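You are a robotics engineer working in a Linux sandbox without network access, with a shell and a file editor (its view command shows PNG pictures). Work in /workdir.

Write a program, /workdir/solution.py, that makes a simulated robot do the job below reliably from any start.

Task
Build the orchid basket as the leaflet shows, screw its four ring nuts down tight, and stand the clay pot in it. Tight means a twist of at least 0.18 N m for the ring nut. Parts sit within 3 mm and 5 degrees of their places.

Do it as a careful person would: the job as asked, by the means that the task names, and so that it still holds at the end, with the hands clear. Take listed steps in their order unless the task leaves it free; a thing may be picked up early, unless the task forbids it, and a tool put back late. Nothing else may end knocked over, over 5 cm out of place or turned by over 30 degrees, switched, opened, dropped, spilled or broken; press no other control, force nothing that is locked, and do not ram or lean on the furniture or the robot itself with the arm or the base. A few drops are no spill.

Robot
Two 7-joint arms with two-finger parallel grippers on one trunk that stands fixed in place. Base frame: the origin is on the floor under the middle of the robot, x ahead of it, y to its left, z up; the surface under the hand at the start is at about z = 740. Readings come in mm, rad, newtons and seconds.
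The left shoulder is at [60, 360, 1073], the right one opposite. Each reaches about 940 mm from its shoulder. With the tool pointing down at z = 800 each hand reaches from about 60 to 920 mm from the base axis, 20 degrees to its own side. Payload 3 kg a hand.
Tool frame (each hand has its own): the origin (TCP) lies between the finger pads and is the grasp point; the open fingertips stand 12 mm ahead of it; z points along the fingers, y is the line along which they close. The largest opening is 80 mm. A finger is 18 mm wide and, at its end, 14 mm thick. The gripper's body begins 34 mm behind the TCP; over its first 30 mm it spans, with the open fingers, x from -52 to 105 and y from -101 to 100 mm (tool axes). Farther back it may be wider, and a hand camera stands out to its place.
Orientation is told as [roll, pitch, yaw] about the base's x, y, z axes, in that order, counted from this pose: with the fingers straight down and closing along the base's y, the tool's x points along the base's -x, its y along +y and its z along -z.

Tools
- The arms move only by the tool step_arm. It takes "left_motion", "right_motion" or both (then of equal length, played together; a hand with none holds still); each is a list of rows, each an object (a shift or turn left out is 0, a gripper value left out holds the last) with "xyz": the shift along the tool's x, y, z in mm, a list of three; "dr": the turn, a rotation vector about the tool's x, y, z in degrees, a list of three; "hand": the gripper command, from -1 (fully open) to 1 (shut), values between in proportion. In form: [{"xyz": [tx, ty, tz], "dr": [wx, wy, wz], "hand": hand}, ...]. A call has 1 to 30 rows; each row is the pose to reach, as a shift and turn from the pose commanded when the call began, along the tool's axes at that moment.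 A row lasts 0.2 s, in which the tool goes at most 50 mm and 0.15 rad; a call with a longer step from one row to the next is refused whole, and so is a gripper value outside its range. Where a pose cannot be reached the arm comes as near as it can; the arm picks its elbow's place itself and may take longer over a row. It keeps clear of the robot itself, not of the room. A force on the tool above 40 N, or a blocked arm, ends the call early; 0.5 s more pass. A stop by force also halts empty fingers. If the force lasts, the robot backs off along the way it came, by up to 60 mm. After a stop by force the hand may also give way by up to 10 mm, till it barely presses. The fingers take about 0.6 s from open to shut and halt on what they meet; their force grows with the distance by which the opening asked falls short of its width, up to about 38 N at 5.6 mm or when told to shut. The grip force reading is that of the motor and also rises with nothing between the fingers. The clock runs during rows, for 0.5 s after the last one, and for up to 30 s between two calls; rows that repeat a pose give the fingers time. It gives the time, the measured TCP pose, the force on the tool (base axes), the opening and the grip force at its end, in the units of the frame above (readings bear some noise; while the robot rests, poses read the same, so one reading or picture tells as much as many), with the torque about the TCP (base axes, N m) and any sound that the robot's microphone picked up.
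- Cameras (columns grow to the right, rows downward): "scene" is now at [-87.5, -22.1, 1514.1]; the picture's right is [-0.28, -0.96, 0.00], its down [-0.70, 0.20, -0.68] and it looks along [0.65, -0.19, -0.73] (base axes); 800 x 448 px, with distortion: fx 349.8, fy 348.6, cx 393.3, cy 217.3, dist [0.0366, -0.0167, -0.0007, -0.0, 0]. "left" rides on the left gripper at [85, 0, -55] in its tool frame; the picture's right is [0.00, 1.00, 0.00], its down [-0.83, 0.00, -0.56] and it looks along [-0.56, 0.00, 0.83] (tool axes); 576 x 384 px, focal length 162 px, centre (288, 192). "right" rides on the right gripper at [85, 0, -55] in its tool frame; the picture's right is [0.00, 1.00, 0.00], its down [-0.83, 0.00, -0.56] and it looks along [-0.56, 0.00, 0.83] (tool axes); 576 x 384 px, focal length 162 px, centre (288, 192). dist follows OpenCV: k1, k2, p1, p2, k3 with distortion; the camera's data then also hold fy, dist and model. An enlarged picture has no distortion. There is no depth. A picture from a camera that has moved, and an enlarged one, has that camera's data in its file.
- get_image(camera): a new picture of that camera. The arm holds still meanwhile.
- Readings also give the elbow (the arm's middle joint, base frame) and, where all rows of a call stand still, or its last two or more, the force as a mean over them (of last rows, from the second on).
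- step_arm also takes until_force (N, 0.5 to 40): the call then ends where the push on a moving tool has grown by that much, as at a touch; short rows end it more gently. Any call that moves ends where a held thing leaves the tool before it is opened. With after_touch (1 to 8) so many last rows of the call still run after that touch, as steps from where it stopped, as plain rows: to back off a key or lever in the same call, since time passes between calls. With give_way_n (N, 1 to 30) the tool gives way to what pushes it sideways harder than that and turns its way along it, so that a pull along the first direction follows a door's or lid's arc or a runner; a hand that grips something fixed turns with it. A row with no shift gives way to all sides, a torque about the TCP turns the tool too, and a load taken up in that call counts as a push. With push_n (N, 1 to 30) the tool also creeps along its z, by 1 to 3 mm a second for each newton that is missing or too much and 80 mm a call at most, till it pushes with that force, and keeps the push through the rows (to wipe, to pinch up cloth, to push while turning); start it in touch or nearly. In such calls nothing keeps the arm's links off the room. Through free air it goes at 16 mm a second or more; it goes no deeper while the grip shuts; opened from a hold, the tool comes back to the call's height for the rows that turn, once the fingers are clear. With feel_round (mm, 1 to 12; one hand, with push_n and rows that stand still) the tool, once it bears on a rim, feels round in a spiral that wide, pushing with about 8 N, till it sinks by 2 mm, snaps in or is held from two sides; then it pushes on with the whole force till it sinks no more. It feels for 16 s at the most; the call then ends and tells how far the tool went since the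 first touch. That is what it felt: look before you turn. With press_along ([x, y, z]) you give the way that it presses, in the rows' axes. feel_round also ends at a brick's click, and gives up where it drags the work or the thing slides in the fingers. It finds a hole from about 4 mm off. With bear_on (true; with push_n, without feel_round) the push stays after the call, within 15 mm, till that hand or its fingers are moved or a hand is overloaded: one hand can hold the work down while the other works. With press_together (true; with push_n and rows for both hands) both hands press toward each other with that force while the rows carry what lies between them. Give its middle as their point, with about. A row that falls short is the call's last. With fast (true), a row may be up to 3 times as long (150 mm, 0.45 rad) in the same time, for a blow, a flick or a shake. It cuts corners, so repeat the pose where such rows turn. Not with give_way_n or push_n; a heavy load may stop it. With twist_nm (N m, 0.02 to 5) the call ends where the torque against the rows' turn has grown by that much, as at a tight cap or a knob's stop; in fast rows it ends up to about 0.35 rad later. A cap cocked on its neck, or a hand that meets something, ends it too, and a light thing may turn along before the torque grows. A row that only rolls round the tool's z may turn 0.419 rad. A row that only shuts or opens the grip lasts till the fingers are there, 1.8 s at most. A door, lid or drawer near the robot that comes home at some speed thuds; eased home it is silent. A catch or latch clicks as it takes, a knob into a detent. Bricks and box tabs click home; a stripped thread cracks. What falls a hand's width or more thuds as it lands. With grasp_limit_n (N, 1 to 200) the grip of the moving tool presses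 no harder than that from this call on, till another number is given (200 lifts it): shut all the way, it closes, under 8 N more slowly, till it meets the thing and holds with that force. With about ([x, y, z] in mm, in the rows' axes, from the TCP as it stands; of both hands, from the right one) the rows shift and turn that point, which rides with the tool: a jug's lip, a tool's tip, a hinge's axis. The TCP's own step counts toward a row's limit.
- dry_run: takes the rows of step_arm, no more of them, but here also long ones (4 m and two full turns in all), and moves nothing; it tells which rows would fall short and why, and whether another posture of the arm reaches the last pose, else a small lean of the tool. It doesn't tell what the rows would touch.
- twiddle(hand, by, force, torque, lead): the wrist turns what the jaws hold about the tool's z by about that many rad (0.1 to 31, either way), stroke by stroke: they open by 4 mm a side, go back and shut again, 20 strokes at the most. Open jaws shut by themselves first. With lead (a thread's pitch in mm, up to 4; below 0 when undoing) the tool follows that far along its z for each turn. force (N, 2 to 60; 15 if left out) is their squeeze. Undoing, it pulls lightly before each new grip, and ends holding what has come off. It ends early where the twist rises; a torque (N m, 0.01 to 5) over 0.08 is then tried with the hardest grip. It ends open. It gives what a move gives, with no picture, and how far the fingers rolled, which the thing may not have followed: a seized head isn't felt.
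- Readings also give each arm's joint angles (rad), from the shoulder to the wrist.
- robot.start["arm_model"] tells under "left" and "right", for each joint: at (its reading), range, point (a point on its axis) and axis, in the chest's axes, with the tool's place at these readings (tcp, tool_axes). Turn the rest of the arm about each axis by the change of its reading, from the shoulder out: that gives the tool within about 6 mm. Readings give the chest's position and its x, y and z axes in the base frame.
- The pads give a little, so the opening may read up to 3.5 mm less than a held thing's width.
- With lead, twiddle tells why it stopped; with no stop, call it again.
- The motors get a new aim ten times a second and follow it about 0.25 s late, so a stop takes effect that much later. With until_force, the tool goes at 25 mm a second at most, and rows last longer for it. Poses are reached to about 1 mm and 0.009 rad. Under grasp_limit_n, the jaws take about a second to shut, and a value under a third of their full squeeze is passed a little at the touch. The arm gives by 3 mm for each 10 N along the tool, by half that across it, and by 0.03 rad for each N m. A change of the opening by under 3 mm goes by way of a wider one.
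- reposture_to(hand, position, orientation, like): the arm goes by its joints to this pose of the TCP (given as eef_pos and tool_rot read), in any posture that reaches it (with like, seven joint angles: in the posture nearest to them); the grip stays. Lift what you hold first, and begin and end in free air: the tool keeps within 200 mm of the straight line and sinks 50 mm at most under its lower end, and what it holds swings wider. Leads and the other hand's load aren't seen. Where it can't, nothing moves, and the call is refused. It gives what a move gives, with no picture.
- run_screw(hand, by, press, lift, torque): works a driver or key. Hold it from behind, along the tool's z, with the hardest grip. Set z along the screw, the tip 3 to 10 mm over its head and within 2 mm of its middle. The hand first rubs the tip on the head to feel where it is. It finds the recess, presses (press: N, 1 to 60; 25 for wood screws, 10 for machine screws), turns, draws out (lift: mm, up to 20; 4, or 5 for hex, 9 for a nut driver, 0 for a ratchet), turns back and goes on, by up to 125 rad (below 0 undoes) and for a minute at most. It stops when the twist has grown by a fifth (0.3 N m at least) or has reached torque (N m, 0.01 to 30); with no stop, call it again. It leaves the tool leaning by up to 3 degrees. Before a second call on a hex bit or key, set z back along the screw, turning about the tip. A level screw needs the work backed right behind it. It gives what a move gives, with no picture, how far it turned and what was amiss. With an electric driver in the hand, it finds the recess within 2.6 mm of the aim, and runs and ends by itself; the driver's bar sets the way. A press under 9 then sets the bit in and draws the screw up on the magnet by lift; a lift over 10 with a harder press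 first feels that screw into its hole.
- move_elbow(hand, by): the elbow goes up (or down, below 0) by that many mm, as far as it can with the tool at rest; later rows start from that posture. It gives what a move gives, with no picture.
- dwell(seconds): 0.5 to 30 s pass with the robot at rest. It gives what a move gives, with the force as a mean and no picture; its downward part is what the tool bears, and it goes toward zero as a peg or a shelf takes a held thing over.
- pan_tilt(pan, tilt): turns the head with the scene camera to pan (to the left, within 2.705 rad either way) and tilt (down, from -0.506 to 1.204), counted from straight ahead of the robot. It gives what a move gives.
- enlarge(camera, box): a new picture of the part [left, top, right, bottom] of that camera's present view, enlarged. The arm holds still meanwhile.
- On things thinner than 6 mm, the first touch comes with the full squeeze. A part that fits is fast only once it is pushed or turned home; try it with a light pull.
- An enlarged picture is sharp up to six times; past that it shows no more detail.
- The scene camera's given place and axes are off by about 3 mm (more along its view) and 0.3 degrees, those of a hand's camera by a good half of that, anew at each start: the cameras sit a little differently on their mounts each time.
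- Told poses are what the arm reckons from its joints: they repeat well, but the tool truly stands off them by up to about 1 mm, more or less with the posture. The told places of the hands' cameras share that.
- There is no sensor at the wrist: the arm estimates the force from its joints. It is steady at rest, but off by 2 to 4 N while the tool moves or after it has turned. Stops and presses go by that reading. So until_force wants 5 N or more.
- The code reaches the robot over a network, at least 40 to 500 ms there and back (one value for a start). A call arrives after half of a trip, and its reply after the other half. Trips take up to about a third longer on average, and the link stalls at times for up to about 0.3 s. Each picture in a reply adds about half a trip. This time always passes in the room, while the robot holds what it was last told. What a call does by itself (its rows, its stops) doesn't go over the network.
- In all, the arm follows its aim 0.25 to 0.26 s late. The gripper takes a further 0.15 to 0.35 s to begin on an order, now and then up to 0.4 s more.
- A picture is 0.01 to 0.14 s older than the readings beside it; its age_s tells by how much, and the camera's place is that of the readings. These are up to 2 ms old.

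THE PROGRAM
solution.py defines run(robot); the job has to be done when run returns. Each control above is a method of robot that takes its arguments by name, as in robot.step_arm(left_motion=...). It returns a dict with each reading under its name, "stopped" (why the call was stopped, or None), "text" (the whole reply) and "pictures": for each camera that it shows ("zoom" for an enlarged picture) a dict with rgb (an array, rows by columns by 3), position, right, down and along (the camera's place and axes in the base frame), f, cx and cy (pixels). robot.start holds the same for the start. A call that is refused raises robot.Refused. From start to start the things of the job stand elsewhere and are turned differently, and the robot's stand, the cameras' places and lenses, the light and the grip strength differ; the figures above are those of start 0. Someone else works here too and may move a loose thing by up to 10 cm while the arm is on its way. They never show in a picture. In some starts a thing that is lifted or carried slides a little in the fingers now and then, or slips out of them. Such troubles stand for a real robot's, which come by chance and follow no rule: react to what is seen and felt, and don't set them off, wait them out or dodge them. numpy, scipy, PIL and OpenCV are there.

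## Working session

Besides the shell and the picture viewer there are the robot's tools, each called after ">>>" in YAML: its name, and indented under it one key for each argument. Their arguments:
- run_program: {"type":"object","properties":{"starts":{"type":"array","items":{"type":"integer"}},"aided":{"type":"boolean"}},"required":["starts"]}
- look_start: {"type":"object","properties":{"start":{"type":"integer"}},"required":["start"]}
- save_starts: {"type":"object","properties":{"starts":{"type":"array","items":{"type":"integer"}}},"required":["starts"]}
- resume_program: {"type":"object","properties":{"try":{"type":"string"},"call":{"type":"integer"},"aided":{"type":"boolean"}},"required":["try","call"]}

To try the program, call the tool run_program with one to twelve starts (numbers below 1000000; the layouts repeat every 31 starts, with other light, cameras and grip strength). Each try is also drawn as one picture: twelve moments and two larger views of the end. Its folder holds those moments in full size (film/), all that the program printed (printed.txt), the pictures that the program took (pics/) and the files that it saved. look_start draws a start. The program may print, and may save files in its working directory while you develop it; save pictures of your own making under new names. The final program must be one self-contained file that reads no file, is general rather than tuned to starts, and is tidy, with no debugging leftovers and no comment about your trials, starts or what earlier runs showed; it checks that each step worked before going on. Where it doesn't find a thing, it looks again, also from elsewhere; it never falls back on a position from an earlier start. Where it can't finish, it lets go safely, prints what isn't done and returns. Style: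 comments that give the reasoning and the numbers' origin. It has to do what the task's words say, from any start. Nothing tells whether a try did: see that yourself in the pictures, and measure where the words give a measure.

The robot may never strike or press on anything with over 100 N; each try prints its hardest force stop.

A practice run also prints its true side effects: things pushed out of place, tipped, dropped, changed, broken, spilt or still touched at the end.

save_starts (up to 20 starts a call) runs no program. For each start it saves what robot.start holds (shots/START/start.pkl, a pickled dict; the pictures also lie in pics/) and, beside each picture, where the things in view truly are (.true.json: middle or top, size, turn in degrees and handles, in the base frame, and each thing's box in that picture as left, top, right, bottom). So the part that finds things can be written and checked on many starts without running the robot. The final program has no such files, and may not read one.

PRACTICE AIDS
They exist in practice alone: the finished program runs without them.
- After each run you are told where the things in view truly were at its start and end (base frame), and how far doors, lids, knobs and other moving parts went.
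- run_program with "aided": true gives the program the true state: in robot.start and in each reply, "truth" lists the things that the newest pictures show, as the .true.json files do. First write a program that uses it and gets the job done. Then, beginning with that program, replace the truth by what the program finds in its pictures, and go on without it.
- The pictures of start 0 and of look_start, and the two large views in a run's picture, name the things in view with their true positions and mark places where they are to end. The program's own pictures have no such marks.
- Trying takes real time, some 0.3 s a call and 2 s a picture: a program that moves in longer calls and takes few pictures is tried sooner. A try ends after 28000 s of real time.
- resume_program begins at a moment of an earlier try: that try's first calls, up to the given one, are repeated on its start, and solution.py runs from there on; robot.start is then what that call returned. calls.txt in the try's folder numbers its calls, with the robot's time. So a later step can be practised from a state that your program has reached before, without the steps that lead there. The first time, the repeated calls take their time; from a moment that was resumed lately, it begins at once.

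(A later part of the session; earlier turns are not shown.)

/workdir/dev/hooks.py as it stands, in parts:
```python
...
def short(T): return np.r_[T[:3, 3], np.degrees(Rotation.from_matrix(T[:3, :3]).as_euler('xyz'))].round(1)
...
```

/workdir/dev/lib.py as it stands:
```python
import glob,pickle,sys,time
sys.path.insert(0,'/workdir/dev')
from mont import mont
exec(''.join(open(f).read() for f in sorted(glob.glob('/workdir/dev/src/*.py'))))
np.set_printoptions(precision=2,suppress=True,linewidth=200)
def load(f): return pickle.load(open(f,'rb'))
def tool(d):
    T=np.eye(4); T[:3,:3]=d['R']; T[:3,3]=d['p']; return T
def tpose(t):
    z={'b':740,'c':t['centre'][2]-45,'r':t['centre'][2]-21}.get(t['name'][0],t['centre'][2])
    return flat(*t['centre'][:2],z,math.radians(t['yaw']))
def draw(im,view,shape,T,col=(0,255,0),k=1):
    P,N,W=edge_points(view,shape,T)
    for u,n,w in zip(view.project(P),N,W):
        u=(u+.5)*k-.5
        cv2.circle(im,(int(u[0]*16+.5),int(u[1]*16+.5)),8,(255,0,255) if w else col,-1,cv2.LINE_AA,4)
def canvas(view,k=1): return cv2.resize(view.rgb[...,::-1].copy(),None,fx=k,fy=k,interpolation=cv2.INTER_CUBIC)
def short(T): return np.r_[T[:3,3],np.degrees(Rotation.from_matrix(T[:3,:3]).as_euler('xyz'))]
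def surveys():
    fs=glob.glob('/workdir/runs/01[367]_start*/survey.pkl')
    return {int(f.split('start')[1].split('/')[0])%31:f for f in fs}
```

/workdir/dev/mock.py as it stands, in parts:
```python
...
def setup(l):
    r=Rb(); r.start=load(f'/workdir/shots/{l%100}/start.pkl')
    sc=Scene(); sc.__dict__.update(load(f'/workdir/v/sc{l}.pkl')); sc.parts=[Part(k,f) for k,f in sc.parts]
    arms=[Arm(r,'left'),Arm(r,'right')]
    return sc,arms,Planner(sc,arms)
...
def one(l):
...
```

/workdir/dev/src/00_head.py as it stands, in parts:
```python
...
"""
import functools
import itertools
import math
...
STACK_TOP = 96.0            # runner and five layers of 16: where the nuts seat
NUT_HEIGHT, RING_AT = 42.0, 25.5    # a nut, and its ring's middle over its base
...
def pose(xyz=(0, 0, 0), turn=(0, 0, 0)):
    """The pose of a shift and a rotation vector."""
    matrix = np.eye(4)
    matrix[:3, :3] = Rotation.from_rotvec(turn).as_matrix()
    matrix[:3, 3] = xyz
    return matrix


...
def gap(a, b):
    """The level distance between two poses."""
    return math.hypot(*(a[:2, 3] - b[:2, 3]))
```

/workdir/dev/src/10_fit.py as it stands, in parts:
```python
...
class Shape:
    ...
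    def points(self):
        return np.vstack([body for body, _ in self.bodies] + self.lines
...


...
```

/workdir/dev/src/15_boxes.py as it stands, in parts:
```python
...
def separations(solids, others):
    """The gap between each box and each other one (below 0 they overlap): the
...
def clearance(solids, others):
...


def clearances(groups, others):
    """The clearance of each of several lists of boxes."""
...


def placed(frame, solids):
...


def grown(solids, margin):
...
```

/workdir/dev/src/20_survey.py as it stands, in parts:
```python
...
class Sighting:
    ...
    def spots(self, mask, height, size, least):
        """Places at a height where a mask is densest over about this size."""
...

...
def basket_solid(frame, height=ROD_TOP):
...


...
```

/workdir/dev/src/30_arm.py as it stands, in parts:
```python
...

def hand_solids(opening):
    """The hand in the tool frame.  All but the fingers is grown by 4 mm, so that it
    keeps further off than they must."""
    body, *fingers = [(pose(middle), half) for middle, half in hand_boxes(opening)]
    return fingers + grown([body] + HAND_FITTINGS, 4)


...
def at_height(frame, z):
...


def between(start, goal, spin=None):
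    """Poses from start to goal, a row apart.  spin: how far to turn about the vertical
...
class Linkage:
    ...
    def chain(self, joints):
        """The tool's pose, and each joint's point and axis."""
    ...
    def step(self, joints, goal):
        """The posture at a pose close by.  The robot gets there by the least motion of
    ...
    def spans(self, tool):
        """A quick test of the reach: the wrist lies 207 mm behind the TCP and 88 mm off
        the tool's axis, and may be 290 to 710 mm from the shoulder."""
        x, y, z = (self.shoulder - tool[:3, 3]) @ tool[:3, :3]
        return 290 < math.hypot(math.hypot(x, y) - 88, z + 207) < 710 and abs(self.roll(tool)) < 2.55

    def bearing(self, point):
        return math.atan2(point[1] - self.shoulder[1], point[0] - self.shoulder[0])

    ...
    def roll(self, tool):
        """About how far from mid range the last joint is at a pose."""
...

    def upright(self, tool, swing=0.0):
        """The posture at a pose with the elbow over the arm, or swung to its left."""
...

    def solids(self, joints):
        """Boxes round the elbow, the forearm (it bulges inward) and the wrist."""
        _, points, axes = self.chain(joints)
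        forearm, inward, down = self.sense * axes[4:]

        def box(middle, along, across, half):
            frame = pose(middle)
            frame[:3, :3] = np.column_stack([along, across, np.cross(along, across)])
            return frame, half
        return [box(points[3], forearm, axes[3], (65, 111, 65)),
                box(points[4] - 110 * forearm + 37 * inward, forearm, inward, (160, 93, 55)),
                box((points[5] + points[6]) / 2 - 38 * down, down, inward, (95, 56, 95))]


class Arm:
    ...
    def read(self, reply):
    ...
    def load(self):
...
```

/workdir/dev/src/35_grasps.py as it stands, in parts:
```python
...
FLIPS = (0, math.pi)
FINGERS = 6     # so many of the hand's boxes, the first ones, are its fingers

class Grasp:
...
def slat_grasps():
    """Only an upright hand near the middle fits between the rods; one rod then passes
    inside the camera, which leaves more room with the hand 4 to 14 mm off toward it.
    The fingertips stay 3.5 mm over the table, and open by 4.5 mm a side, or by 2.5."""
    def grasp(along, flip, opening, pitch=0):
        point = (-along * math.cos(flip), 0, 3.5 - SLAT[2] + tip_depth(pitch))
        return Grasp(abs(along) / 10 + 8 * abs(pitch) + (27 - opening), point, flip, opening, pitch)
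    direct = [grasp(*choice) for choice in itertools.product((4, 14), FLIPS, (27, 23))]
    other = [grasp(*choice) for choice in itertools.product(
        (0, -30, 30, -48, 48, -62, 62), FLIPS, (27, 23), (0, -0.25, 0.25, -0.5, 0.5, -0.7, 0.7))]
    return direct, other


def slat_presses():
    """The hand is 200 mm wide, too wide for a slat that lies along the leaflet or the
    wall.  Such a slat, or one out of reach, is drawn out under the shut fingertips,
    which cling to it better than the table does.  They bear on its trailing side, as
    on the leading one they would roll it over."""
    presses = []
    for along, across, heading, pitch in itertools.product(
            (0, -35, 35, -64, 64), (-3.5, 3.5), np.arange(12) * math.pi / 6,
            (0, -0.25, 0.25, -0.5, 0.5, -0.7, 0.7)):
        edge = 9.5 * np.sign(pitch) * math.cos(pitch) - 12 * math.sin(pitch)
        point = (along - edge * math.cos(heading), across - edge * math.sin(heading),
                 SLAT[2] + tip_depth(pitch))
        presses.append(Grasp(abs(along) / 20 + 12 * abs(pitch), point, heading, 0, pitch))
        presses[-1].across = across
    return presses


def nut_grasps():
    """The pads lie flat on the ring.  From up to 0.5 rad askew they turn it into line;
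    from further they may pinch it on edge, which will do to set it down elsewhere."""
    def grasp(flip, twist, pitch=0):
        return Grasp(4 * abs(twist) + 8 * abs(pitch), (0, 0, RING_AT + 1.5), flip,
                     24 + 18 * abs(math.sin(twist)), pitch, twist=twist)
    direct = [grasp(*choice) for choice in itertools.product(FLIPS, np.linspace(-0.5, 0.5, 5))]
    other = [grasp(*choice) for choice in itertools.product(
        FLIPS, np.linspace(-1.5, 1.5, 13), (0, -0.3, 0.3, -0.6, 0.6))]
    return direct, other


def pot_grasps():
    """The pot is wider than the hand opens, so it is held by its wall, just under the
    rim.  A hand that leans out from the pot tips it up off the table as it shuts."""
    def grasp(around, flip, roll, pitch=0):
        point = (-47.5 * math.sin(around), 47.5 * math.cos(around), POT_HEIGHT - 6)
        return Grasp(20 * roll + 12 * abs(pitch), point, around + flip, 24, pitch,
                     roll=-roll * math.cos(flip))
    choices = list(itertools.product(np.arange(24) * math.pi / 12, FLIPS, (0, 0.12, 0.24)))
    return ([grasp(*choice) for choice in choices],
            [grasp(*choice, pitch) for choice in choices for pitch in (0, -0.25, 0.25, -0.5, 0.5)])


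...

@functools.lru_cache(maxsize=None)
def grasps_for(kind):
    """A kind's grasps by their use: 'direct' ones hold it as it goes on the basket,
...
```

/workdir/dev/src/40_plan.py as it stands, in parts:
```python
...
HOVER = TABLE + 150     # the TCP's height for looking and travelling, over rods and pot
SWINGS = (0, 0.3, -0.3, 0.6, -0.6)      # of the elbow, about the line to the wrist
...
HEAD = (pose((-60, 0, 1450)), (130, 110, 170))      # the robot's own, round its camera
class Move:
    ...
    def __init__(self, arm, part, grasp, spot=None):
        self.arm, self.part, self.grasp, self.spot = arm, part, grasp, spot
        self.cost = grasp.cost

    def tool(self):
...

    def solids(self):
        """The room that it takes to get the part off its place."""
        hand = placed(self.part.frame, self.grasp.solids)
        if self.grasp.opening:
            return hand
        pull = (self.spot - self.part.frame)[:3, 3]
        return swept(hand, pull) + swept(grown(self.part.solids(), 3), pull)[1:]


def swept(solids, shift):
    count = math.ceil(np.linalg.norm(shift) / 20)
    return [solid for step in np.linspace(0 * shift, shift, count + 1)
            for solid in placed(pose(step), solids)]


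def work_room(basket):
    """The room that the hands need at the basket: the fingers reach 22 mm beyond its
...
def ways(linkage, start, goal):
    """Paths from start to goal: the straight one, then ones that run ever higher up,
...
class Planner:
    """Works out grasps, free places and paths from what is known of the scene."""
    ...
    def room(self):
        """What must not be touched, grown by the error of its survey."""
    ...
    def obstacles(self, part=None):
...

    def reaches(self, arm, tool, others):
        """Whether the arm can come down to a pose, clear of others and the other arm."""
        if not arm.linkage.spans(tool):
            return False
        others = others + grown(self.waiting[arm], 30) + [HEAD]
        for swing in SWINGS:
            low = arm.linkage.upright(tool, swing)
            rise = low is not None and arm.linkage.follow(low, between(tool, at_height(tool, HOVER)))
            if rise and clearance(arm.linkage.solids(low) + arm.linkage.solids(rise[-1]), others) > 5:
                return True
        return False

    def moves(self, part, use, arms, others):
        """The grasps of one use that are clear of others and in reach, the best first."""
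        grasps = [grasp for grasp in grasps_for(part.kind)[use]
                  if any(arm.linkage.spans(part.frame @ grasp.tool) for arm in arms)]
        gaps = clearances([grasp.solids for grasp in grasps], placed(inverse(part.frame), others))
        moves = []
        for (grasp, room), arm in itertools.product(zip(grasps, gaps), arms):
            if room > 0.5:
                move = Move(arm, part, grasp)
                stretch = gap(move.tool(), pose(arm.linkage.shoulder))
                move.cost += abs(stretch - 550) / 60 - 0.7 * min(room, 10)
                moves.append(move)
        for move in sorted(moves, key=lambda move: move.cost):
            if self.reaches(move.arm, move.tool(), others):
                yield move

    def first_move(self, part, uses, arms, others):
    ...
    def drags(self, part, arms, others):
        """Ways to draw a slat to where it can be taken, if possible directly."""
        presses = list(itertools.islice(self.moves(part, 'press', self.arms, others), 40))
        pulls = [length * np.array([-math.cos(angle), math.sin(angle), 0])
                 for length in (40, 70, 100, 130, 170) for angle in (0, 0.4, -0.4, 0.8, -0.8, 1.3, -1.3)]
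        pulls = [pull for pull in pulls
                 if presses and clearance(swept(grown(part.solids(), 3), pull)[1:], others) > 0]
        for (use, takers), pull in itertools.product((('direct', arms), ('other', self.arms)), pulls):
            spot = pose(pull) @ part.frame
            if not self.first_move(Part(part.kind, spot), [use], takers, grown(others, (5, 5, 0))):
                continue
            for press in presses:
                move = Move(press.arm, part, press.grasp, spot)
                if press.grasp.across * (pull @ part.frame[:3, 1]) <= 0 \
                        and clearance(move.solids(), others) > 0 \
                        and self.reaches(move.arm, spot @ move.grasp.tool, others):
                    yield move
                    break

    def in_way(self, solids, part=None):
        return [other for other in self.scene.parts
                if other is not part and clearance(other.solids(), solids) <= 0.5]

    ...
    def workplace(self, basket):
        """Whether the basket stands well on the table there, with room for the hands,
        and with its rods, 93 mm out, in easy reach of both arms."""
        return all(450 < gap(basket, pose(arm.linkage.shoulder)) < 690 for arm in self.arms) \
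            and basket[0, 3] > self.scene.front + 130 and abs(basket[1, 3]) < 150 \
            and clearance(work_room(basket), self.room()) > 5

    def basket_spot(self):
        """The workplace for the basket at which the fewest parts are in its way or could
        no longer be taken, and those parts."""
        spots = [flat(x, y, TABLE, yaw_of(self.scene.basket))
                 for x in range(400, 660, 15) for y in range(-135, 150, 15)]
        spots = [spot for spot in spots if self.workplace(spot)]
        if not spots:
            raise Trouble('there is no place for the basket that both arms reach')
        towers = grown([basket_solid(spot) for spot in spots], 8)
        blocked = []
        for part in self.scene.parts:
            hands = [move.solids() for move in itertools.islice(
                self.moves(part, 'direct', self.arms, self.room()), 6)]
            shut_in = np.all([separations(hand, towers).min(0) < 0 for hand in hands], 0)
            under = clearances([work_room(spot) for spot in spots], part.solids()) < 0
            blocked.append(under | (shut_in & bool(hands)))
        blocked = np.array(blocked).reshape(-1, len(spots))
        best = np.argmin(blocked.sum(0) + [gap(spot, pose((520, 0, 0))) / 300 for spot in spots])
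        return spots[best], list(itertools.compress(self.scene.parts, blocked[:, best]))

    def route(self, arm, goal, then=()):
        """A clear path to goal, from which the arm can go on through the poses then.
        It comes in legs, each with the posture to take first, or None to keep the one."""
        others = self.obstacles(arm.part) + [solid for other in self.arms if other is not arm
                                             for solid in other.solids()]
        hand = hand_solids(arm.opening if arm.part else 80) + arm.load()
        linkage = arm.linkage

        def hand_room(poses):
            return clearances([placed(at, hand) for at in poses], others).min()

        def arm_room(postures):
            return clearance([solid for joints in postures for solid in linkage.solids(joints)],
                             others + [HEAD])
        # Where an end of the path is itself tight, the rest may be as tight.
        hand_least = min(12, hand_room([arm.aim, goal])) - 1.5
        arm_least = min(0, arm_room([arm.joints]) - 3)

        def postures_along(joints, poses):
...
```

View /workdir/v/m1.png

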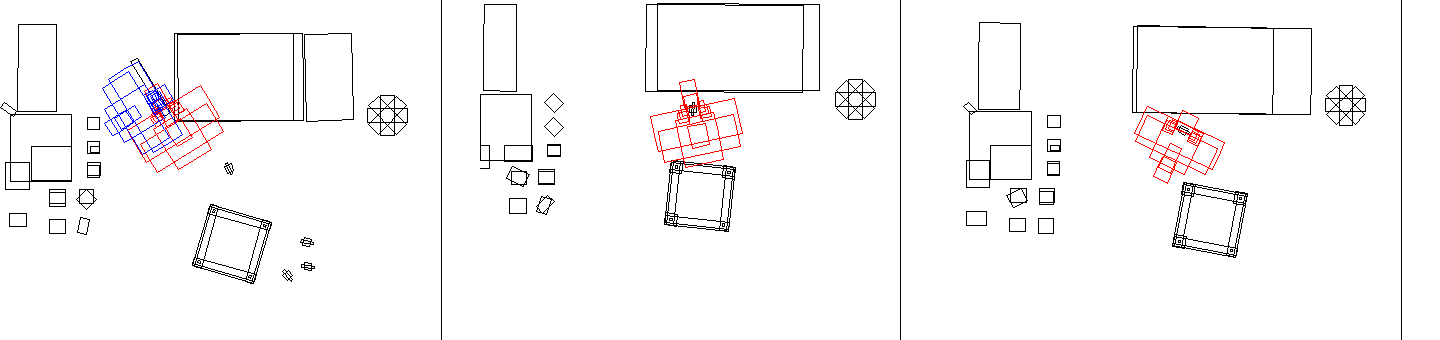

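```bash
cd /workdir/dev; python - <<'E'
p='src/30_arm.py'; s=open(p).read()
s=s.replace("def hand_solids(opening):","@functools.lru_cache(maxsize=None)\ndef hand_solids(opening):")
s=s.replace('''        """Boxes round the elbow, the forearm (it bulges inward) and the wrist."""''','''        """Boxes round the elbow, the forearm (it bulges inward) and the wrist's two joints."""''')
s=s.replace('''                box(points[4] - 110 * forearm + 37 * inward, forearm, inward, (160, 93, 55)),
                box((points[5] + points[6]) / 2 - 38 * down, down, inward, (95, 56, 95))]''','''                box(points[4] - 150 * forearm + 37 * inward, forearm, inward, (150, 93, 55)),
                box(points[5] + 37 * inward, down, inward, (48, 93, 48)),
                box(points[6] - 92 * down, down, inward, (95, 50, 50))]''')
open(p,'w').write(s)
p='src/35_grasps.py'; s=open(p).read()
s=s.replace('''            (0, -35, 35, -64, 64), (-3.5, 3.5), np.arange(12) * math.pi / 6,
            (0, -0.25, 0.25, -0.5, 0.5, -0.7, 0.7)):''','''            (0, -22, 22, -44, 44, -66, 66), (-3.5, 3.5), np.arange(20) * math.pi / 10, PITCHES):''')
s=s.replace("FLIPS, (27, 23), (0, -0.25, 0.25, -0.5, 0.5, -0.7, 0.7))]","FLIPS, (27, 23), PITCHES)]")
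s=s.replace("np.linspace(-1.5, 1.5, 13), (0, -0.3, 0.3, -0.6, 0.6))]","np.linspace(-1.5, 1.5, 17), PITCHES)]")
s=s.replace("FINGERS = 6 ","PITCHES = np.arange(-5, 6) * 0.14      # a hand that leans toward its shoulder reaches further\nFINGERS = 6 ")
s=s.replace("for pitch in (0, -0.25, 0.25, -0.5, 0.5)])","for pitch in PITCHES[1::2]])")
open(p,'w').write(s)
p='src/40_plan.py'; s=open(p).read()
s=s.replace("""        self.cost = grasp.cost
""","""        self.cost, self.joints = grasp.cost, None
""")
s=s.replace("""        hand = placed(self.part.frame, self.grasp.solids)
""","""        hand = placed(self.part.frame, self.grasp.solids) + self.arm.linkage.solids(self.joints)
""")
s=s.replace('''    def reaches(self, arm, tool, others):
        """Whether the arm can come down to a pose, clear of others and the other arm."""
        if not arm.linkage.spans(tool):
            return False
''','''    def reaches(self, arm, tool, others):
        return self.posture(arm, tool, others) is not None

    def posture(self, arm, tool, others):
        """One in which the arm can come down to a pose, clear of others and the other arm."""
        if not arm.linkage.spans(tool):
            return None
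''')
s=s.replace('''others) > 5:
                return True
        return False
''','''others) > 5:
                return low
        return None
''')
s=s.replace('''            if self.reaches(move.arm, move.tool(), others):
                yield move
''','''            move.joints = self.posture(move.arm, move.tool(), others)
            if move.joints is not None:
                yield move
''')
old=s[s.index("            for press in presses:"):s.index("    def in_way")]
s=s.replace(old,'''            for press in presses:
                move = copy.copy(press)
                move.spot = spot
                if move.grasp.across * (pull @ part.frame[:3, 1]) <= 0 \\
                        and clearance(move.solids(), others) > 0 \\
                        and self.reaches(move.arm, spot @ move.grasp.tool, others):
                    yield move
                    break

''')
s=s.replace("for angle in (0, 0.4, -0.4, 0.8, -0.8, 1.3, -1.3)]","for angle in (0, 0.4, -0.4, 0.8, -0.8, 1.3, -1.3)]")
old=s[s.index("        towers = grown("):s.index("    def route(self")]
s=s.replace(old,'''        towers = grown([basket_solid(spot, STACK_TOP + NUT_HEIGHT) for spot in spots], 8)
        blocked, costs = [], np.array([gap(spot, pose((520, 0, 0))) / 300 for spot in spots])
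        for part in self.scene.parts:
            for use, cost in (('direct', 1), ('other', 3), ('press', 3)):
                moves = list(itertools.islice(self.moves(part, use, self.arms, self.room()), 6))
                if moves:
                    break
            shut_in = [separations(move.hand(), towers).min(0) < 0 for move in moves]
            under = clearances([work_room(spot) for spot in spots], part.solids()) < 0
            blocked.append(under | (np.all(shut_in, 0) & bool(moves)))
            costs += cost * blocked[-1]
        best = costs.argmin()
        return spots[best], [part for part, flags in zip(self.scene.parts, blocked) if flags[best]]

''')
old=s[s.index("    def solids(self):"):s.index("def swept")]
s=s.replace(old,'''    def hand(self):
        """Boxes round the hand and its arm, at the part."""
        return placed(self.part.frame, self.grasp.solids) + self.arm.linkage.solids(self.joints)

    def solids(self):
        """The room that it takes to get the part off its place."""
        if self.grasp.opening:
            return self.hand()
        pull = (self.spot - self.part.frame)[:3, 3]
        return swept(self.hand(), pull) + swept(grown(self.part.solids(), 3), pull)[1:]


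''')
open(p,'w').write(s)
p='src/00_head.py'; s=open(p).read()
s=s.replace("import functools\n","import copy\nimport functools\n"); open(p,'w').write(s)
E
cat > dbg.py <<'E'
from mock import *
orig=Planner.route
def route(self,arm,goal,then=()):
    r=orig(self,arm,goal,then)
    if r is None:
        others = self.obstacles(arm.part) + [s for o in self.arms if o is not arm for s in o.solids()]
        hand = hand_solids(arm.opening if arm.part else 80) + arm.load()
        print('FAIL',arm.side,short(arm.aim),short(goal),arm.joints,'ends',clearances([placed(a,hand) for a in (arm.aim,goal)],others),'arm',separations(arm.linkage.solids(arm.joints),others+[HEAD]).min(1))
        for k,path in enumerate(ways(arm.linkage,arm.aim,goal)):
            if k>3: break
            print(k,len(path),'hand',clearances([placed(a,hand) for a in path],others).min().round(),[[ (round(clearance(arm.linkage.solids(q),others+[HEAD])) if q is not None else None) for q in [arm.linkage.upright(p,s) for s in SWINGS]] for p in path[::8]+path[-1:]])
    return r
Planner.route=route
for l in sys.argv[1:]: print(one(int(l)))
E
export OMP_NUM_THREADS=1 OPENBLAS_NUM_THREADS=1; python dbg.py 10 16 20 23 26
```

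```text
10 4s slow 0 rep 4 det 0 [460. -45.]3 shift:dal shift:dal shift:nur shift:flr shift:par DRAGpr70/16 DRAGdl170/32 ok
16 2s slow 0 rep 7 det 0 [415.  75.]1 shift:nur shift:flr DRAGdr70/16 shift:dal ok
FAIL right [460.     0.   890.   180.     0.    83.96] [ 676.6  -340.04  890.   -180.     -0.    -90.03] [-0.43  0.64  1.18  2.21 -0.82  0.85 -3.32] ends [53. 60.] arm [16.22 60.   60.   60.  ]
0 21 hand 33.0 [[None, None, None, None, None], [60, 60, 60, 60, 54], [60, 60, 49, 60, 22], [60, 60, 29, 60, -6]]
1 23 hand 33.0 [[None, None, None, None, None], [60, 60, 60, 60, 59], [60, 60, 52, 60, 28], [60, 60, 29, 60, -6]]
2 28 hand 33.0 [[None, None, None, None, None], [60, 60, 60, 60, 55], [60, 60, 60, 60, 55], [60, 60, 53, 60, 31], [60, 60, 29, 60, -6]]
3 30 hand 33.0 [[None, None, None, None, None], [60, None, 60, None, 55], [60, 60, 60, 60, 55], [60, 60, 58, 60, 39], [60, 60, 29, 60, -6]]
20 2s slow 0 rep 4 det 0 [460.   0.]2 shift:dal shift:dar shift:flr FAIL no route pick pale right [460.   0. 890. 180.   0.  84.] -> [ 677. -340.  890. -180.   -0.  -90.]
FAIL right [ 583.38 -321.03  890.    180.      0.     83.53] [415.   -60.   890.   180.     0.    91.37] [ 0.85  0.3  -0.76  2.3   0.35  0.65  1.51] ends [60. 53.] arm [60. 60. 60. 60.]
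0 7 hand 30.0 [[60, 60, 50, 60, None], [None, None, None, None, None]]
1 9 hand 30.0 [[60, 60, 43, 60, 18], [None, None, None, None, None], [None, None, None, None, None]]
2 12 hand 29.0 [[60, 60, 49, 60, 31], [None, None, None, None, None], [None, None, None, None, None]]
3 14 hand 29.0 [[60, 60, 43, 60, 18], [None, None, None, None, None], [None, None, None, None, None]]
FAIL right [ 832.14 -413.33  890.   -180.      0.    175.19] [415.   -60.   890.   180.     0.    91.37] [ 0.    0.95 -0.12  1.08  0.11  1.12 -0.03] ends [ 7.12 53.  ] arm [39.62 60.   60.   60.  ]
0 13 hand 29.0 [[45, 60, 8, 60, -25], [60, 60, 60, 60, 49], [None, None, None, None, None]]
1 15 hand 7.0 [[31, 44, 4, 53, -22], [60, 60, 60, 60, 41], [None, None, None, None, None]]
2 30 hand 29.0 [[43, 60, 6, 60, -27], [60, 60, 60, 60, 45], [60, 60, 60, 60, 53], [None, None, None, None, None], [None, None, None, None, None]]
3 32 hand 7.0 [[31, 44, 4, 53, -22], [60, 60, 57, 60, 37], [60, 60, 60, 60, 53], [None, None, None, None, None], [None, None, None, None, None]]
23 6s slow 2 rep 7 det 0 [415. -60.]1 shift:dal shift:flr shift:par shift:par shift:por DRAGpr40/0 shift:dal DRAGdl100/32 shift:nul ok
FAIL right [ 627.09 -378.45  890.    180.     -0.     91.3 ] [ 550.   -105.    890.    180.      0.     80.02] [ 0.72  0.44 -0.76  2.14  0.45  0.73  1.21] ends [60. 53.] arm [60. 60. 60. 60.]
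0 7 hand 30.0 [[60, 60, 60, 60, 56], [None, None, None, None, None]]
1 9 hand 30.0 [[60, 60, 60, 60, 41], [None, None, None, None, None], [None, None, None, None, None]]
2 14 hand 30.0 [[60, 60, 60, 60, 57], [None, None, None, None, None], [None, None, None, None, None]]
3 16 hand 30.0 [[60, 60, 60, 60, 41], [60, 60, 60, 60, 60], [None, None, None, None, None]]
FAIL right [ 680.57 -396.91  890.   -180.      0.    129.34] [ 550.   -105.    890.    180.      0.     80.02] [ 0.75  0.67 -0.89  1.91  0.67  0.89  0.4 ] ends [44.5 53. ] arm [60. 60. 60. 60.]
0 8 hand 30.0 [[60, 60, 60, 60, 40], [None, None, None, None, None]]
1 10 hand 30.0 [[60, 60, 60, 60, 26], [None, None, None, None, None], [None, None, None, None, None]]
2 20 hand 29.0 [[60, 60, 60, 60, 40], [60, 60, 60, 60, 60], [None, None, None, None, None], [None, None, None, None, None]]
3 22 hand 29.0 [[60, 60, 60, 60, 26], [60, 60, 60, 60, 60], [None, None, None, None, None], [None, None, None, None, None]]
26 4s slow 0 rep 4 det 0 [ 550. -105.]4 shift:dal shift:dal shift:nul shift:nur shift:flr shift:par shift:par shift:dal shift:nur ok
```

```bash
cd /workdir/dev; python - <<'E'
p='src/40_plan.py'; s=open(p).read()
s=s.replace("""        linkage = arm.linkage

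""","""        linkage = arm.linkage
        if not linkage.spans(goal):
            return None

""")
open(p,'w').write(s)
E
export OMP_NUM_THREADS=1 OPENBLAS_NUM_THREADS=1; python -c "
from mock import *
sc,arms,P=setup(16); q=np.array([0.14,-0.21,0.39,2.86,0.17,0.49,1.53]); K=arms[1].linkage; K.limits+=(-1,1); print(short(K.chain(q)[0]))
T=K.chain(q)[0]
for p in between(T,at_height(T,755)): q=K.step(q,p); print(q)
"; time timeout 570 python mock.py | sed 's/shift://g; s/ det 0//'
```

```text
[ 373.03 -192.88  887.82 -179.56    0.03  113.63]
[ 0.09 -0.04  0.42  2.86  0.05  0.32  1.62]
[ 0.11  0.16  0.3   2.83 -0.29  0.17  1.86]
[ 0.26  0.34  0.09  2.77 -0.59  0.05  2.09]
0 4s slow 0 rep 3 [460. 105.]3 dal dal nur flr dal DRAGdl70/16 ok
1 4s slow 0 rep 5 [490.  75.]3 dal dal nul flr par dal dal ok
2 3s slow 0 rep 7 [430.  90.]2 dar dal flr DRAGpr70/8 DRAGpr40/0 dal ok
3 2s slow 0 rep 1 [520. -15.]2 dal nur flr FAIL no route pick pale right [ 380. -370. 1100. -180.    0. -180.] -> [ 398. -208.  890. -180.   -0.  -18.]
4 1s slow 0 rep 0 [520. -60.]3 FAIL no route put right [ 480. -157.  890.  180.  -16.   -4.] -> [ 333. -175.  890. -180.  -16.  -94.]
5 5s slow 1 rep 4 [415. -75.]1 dal flr por par dal nur nur por FAIL no route nut right [ 810. -149.  890. -180.    0. -169.] -> [ 349. -141.  905.  180.    0.   -8.]
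6 3s slow 0 rep 3 [475. 120.]1 dal flr par dal DRAGdl40/16 ok
7 5s slow 0 rep 4 [460. -45.]2 nur nul flr DRAGpr70/0 ok
8 3s slow 0 rep 2 [520. -60.]2 nur nul flr dal dal ok
9 6s slow 3 rep 1 [445.  30.]1 dar flr FAIL no route pick pale right [445.  30. 890. 180.   0. -78.] -> [ 370. -335.  890. -180.  -32.  113.]
10 3s slow 0 rep 2 [460. -45.]3 dal dal nur flr FAIL no route pick pale right [ 380. -370. 1100.  180.    0.  180.] -> [ 406. -383.  890.  180.  -16. -109.]
11 3s slow 1 rep 3 [505. -30.]1 nul flr DRAGpr40/0 dal nul ok
12 8s slow 5 rep 6 [460. 105.]2 dar dal flr DRAGdr70/0 FAIL no route pick nut right [526.  39. 905. 180.   0.  -4.] -> [ 391. -326.  890.  180.   16.  -50.]
13 1s slow 0 rep 0 [460.  45.]1 FAIL no route put left [542.  34. 890. 180.   0. -24.] -> [410. 225. 890. 180.   0. -24.]
14 3s slow 0 rep 4 [595. -45.]2 nur nur flr par DRAGdr40/0 FAIL no route pick nut right [ 661. -111.  905.  180.    0.  -23.] -> [ 419. -263.  890.  180.    0. -133.]
15 3s slow 0 rep 7 [475.  45.]3 dar nul nul flr par dal ok
16 1s slow 0 rep 1 [415.  75.]1 nur flr FAIL no route pick pale right [415.  75. 890. 180.   0. -17.] -> [ 375. -191.  890.  180.   -0.  114.]
17 3s slow 0 rep 6 [430. -15.]2 dar dar flr par DRAGpr100/16 DRAGdl40/8 nur ok
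18 3s slow 0 rep 6 [520.  30.]2 dar dal flr DRAGdl70/16 nul ok
19 3s slow 1 rep 2 [415.  75.]1 dal flr DRAGpr40/0 DRAGdl40/8 nul ok
20 3s slow 0 rep 7 [460.   0.]2 dal dar flr dal nur nur ok
21 3s slow 0 rep 3 [520. -30.]2 nul pal flr DRAGpr70/0 par dal ok
22 1s slow 0 rep 0 [490.   0.]2 dal FAIL no route put left [ 469.  -37.  890.  180.   -0. -168.] -> [ 382.  175.  890. -180.    0. -123.]
23 6s slow 3 rep 6 [415. -60.]1 dal flr par par por DRAGpr40/0 dal DRAGdl100/32 nul FAIL no route nut right [758. -25. 890. 180.   0. 109.] -> [ 351. -128.  905.  180.    0.   -6.]
24 3s slow 0 rep 8 [475. 120.]2 dal nur flr DRAGpr70/16 dal DRAGdl70/32 ok
25 1s slow 0 rep 0 [445. -15.]1 dal flr FAIL no route pick pale right [ 380. -370. 1100.  180.    0.  180.] -> [ 409. -287.  890.  180.   -0.  -68.]
26 2s slow 0 rep 1 [ 550. -105.]4 dal dal nul nur flr par FAIL no route pick pale right [ 550. -105.  890. -180.    0. -100.] -> [ 408. -413.  890. -180.   -8. -143.]
27 3s slow 0 rep 1 [475.   0.]2 dal dal flr par par dal dal ok
28 2s slow 0 rep 3 [475. 120.]1 nul flr dal dal DRAGdl100/32 ok
29 3s slow 0 rep 3 [475.  90.]2 dal nur flr par DRAGdr70/8 ok
30 4s slow 1 rep 5 [445. -15.]2 nul nur flr par DRAGpr40/0 DRAGdl40/0 nur ok
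real	0m51.407s
user	1m37.267s
sys	0m0.838s
```

```bash
cd /workdir/dev; python - <<'E'
p='src/30_arm.py'; s=open(p).read()
old=s[s.index('        """A quick test of the reach'):s.index("    def bearing")]
s=s.replace(old,'''        """A quick test of the reach.  The wrist lies 207 mm behind the TCP and 88 mm off
        the tool's axis; it may be 710 mm from the shoulder, and must pass it at 270."""
        behind = tool[:3, 3] - 207 * tool[:3, 2] - self.shoulder
        x, y, z = behind @ tool[:3, :3]
        return math.hypot(math.hypot(x, y) - 88, z) < 710 and abs(self.roll(tool)) < 2.55 \\
            and math.hypot(math.hypot(*behind[:2]) - 88, max(behind[2], 0)) > 270

''')
open(p,'w').write(s)
p='src/40_plan.py'; s=open(p).read()
s=s.replace("""        if not arm.linkage.spans(tool):
            return None
        others = others +""","""        if not (arm.linkage.spans(tool) and arm.linkage.spans(at_height(tool, HOVER))):
            return None
        others = others +""").replace("all(450 < gap","all(460 < gap")
open(p,'w').write(s)
E
export OMP_NUM_THREADS=1 OPENBLAS_NUM_THREADS=1; time timeout 570 python mock.py | sed 's/shift://g; s/ det 0//' | grep -v ' ok$'
```

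```text
16 1s slow 0 rep 2 [505. -15.]2 dar nur flr FAIL follow [ 0.17 -0.21  0.39  2.85  0.17  0.49  1.56] [ 371.04 -181.48  845.17  180.     -0.    113.92] [ 371.04 -181.48  755.5   180.     -0.    113.92]
real	0m58.660s
user	1m51.983s
sys	0m0.887s
```

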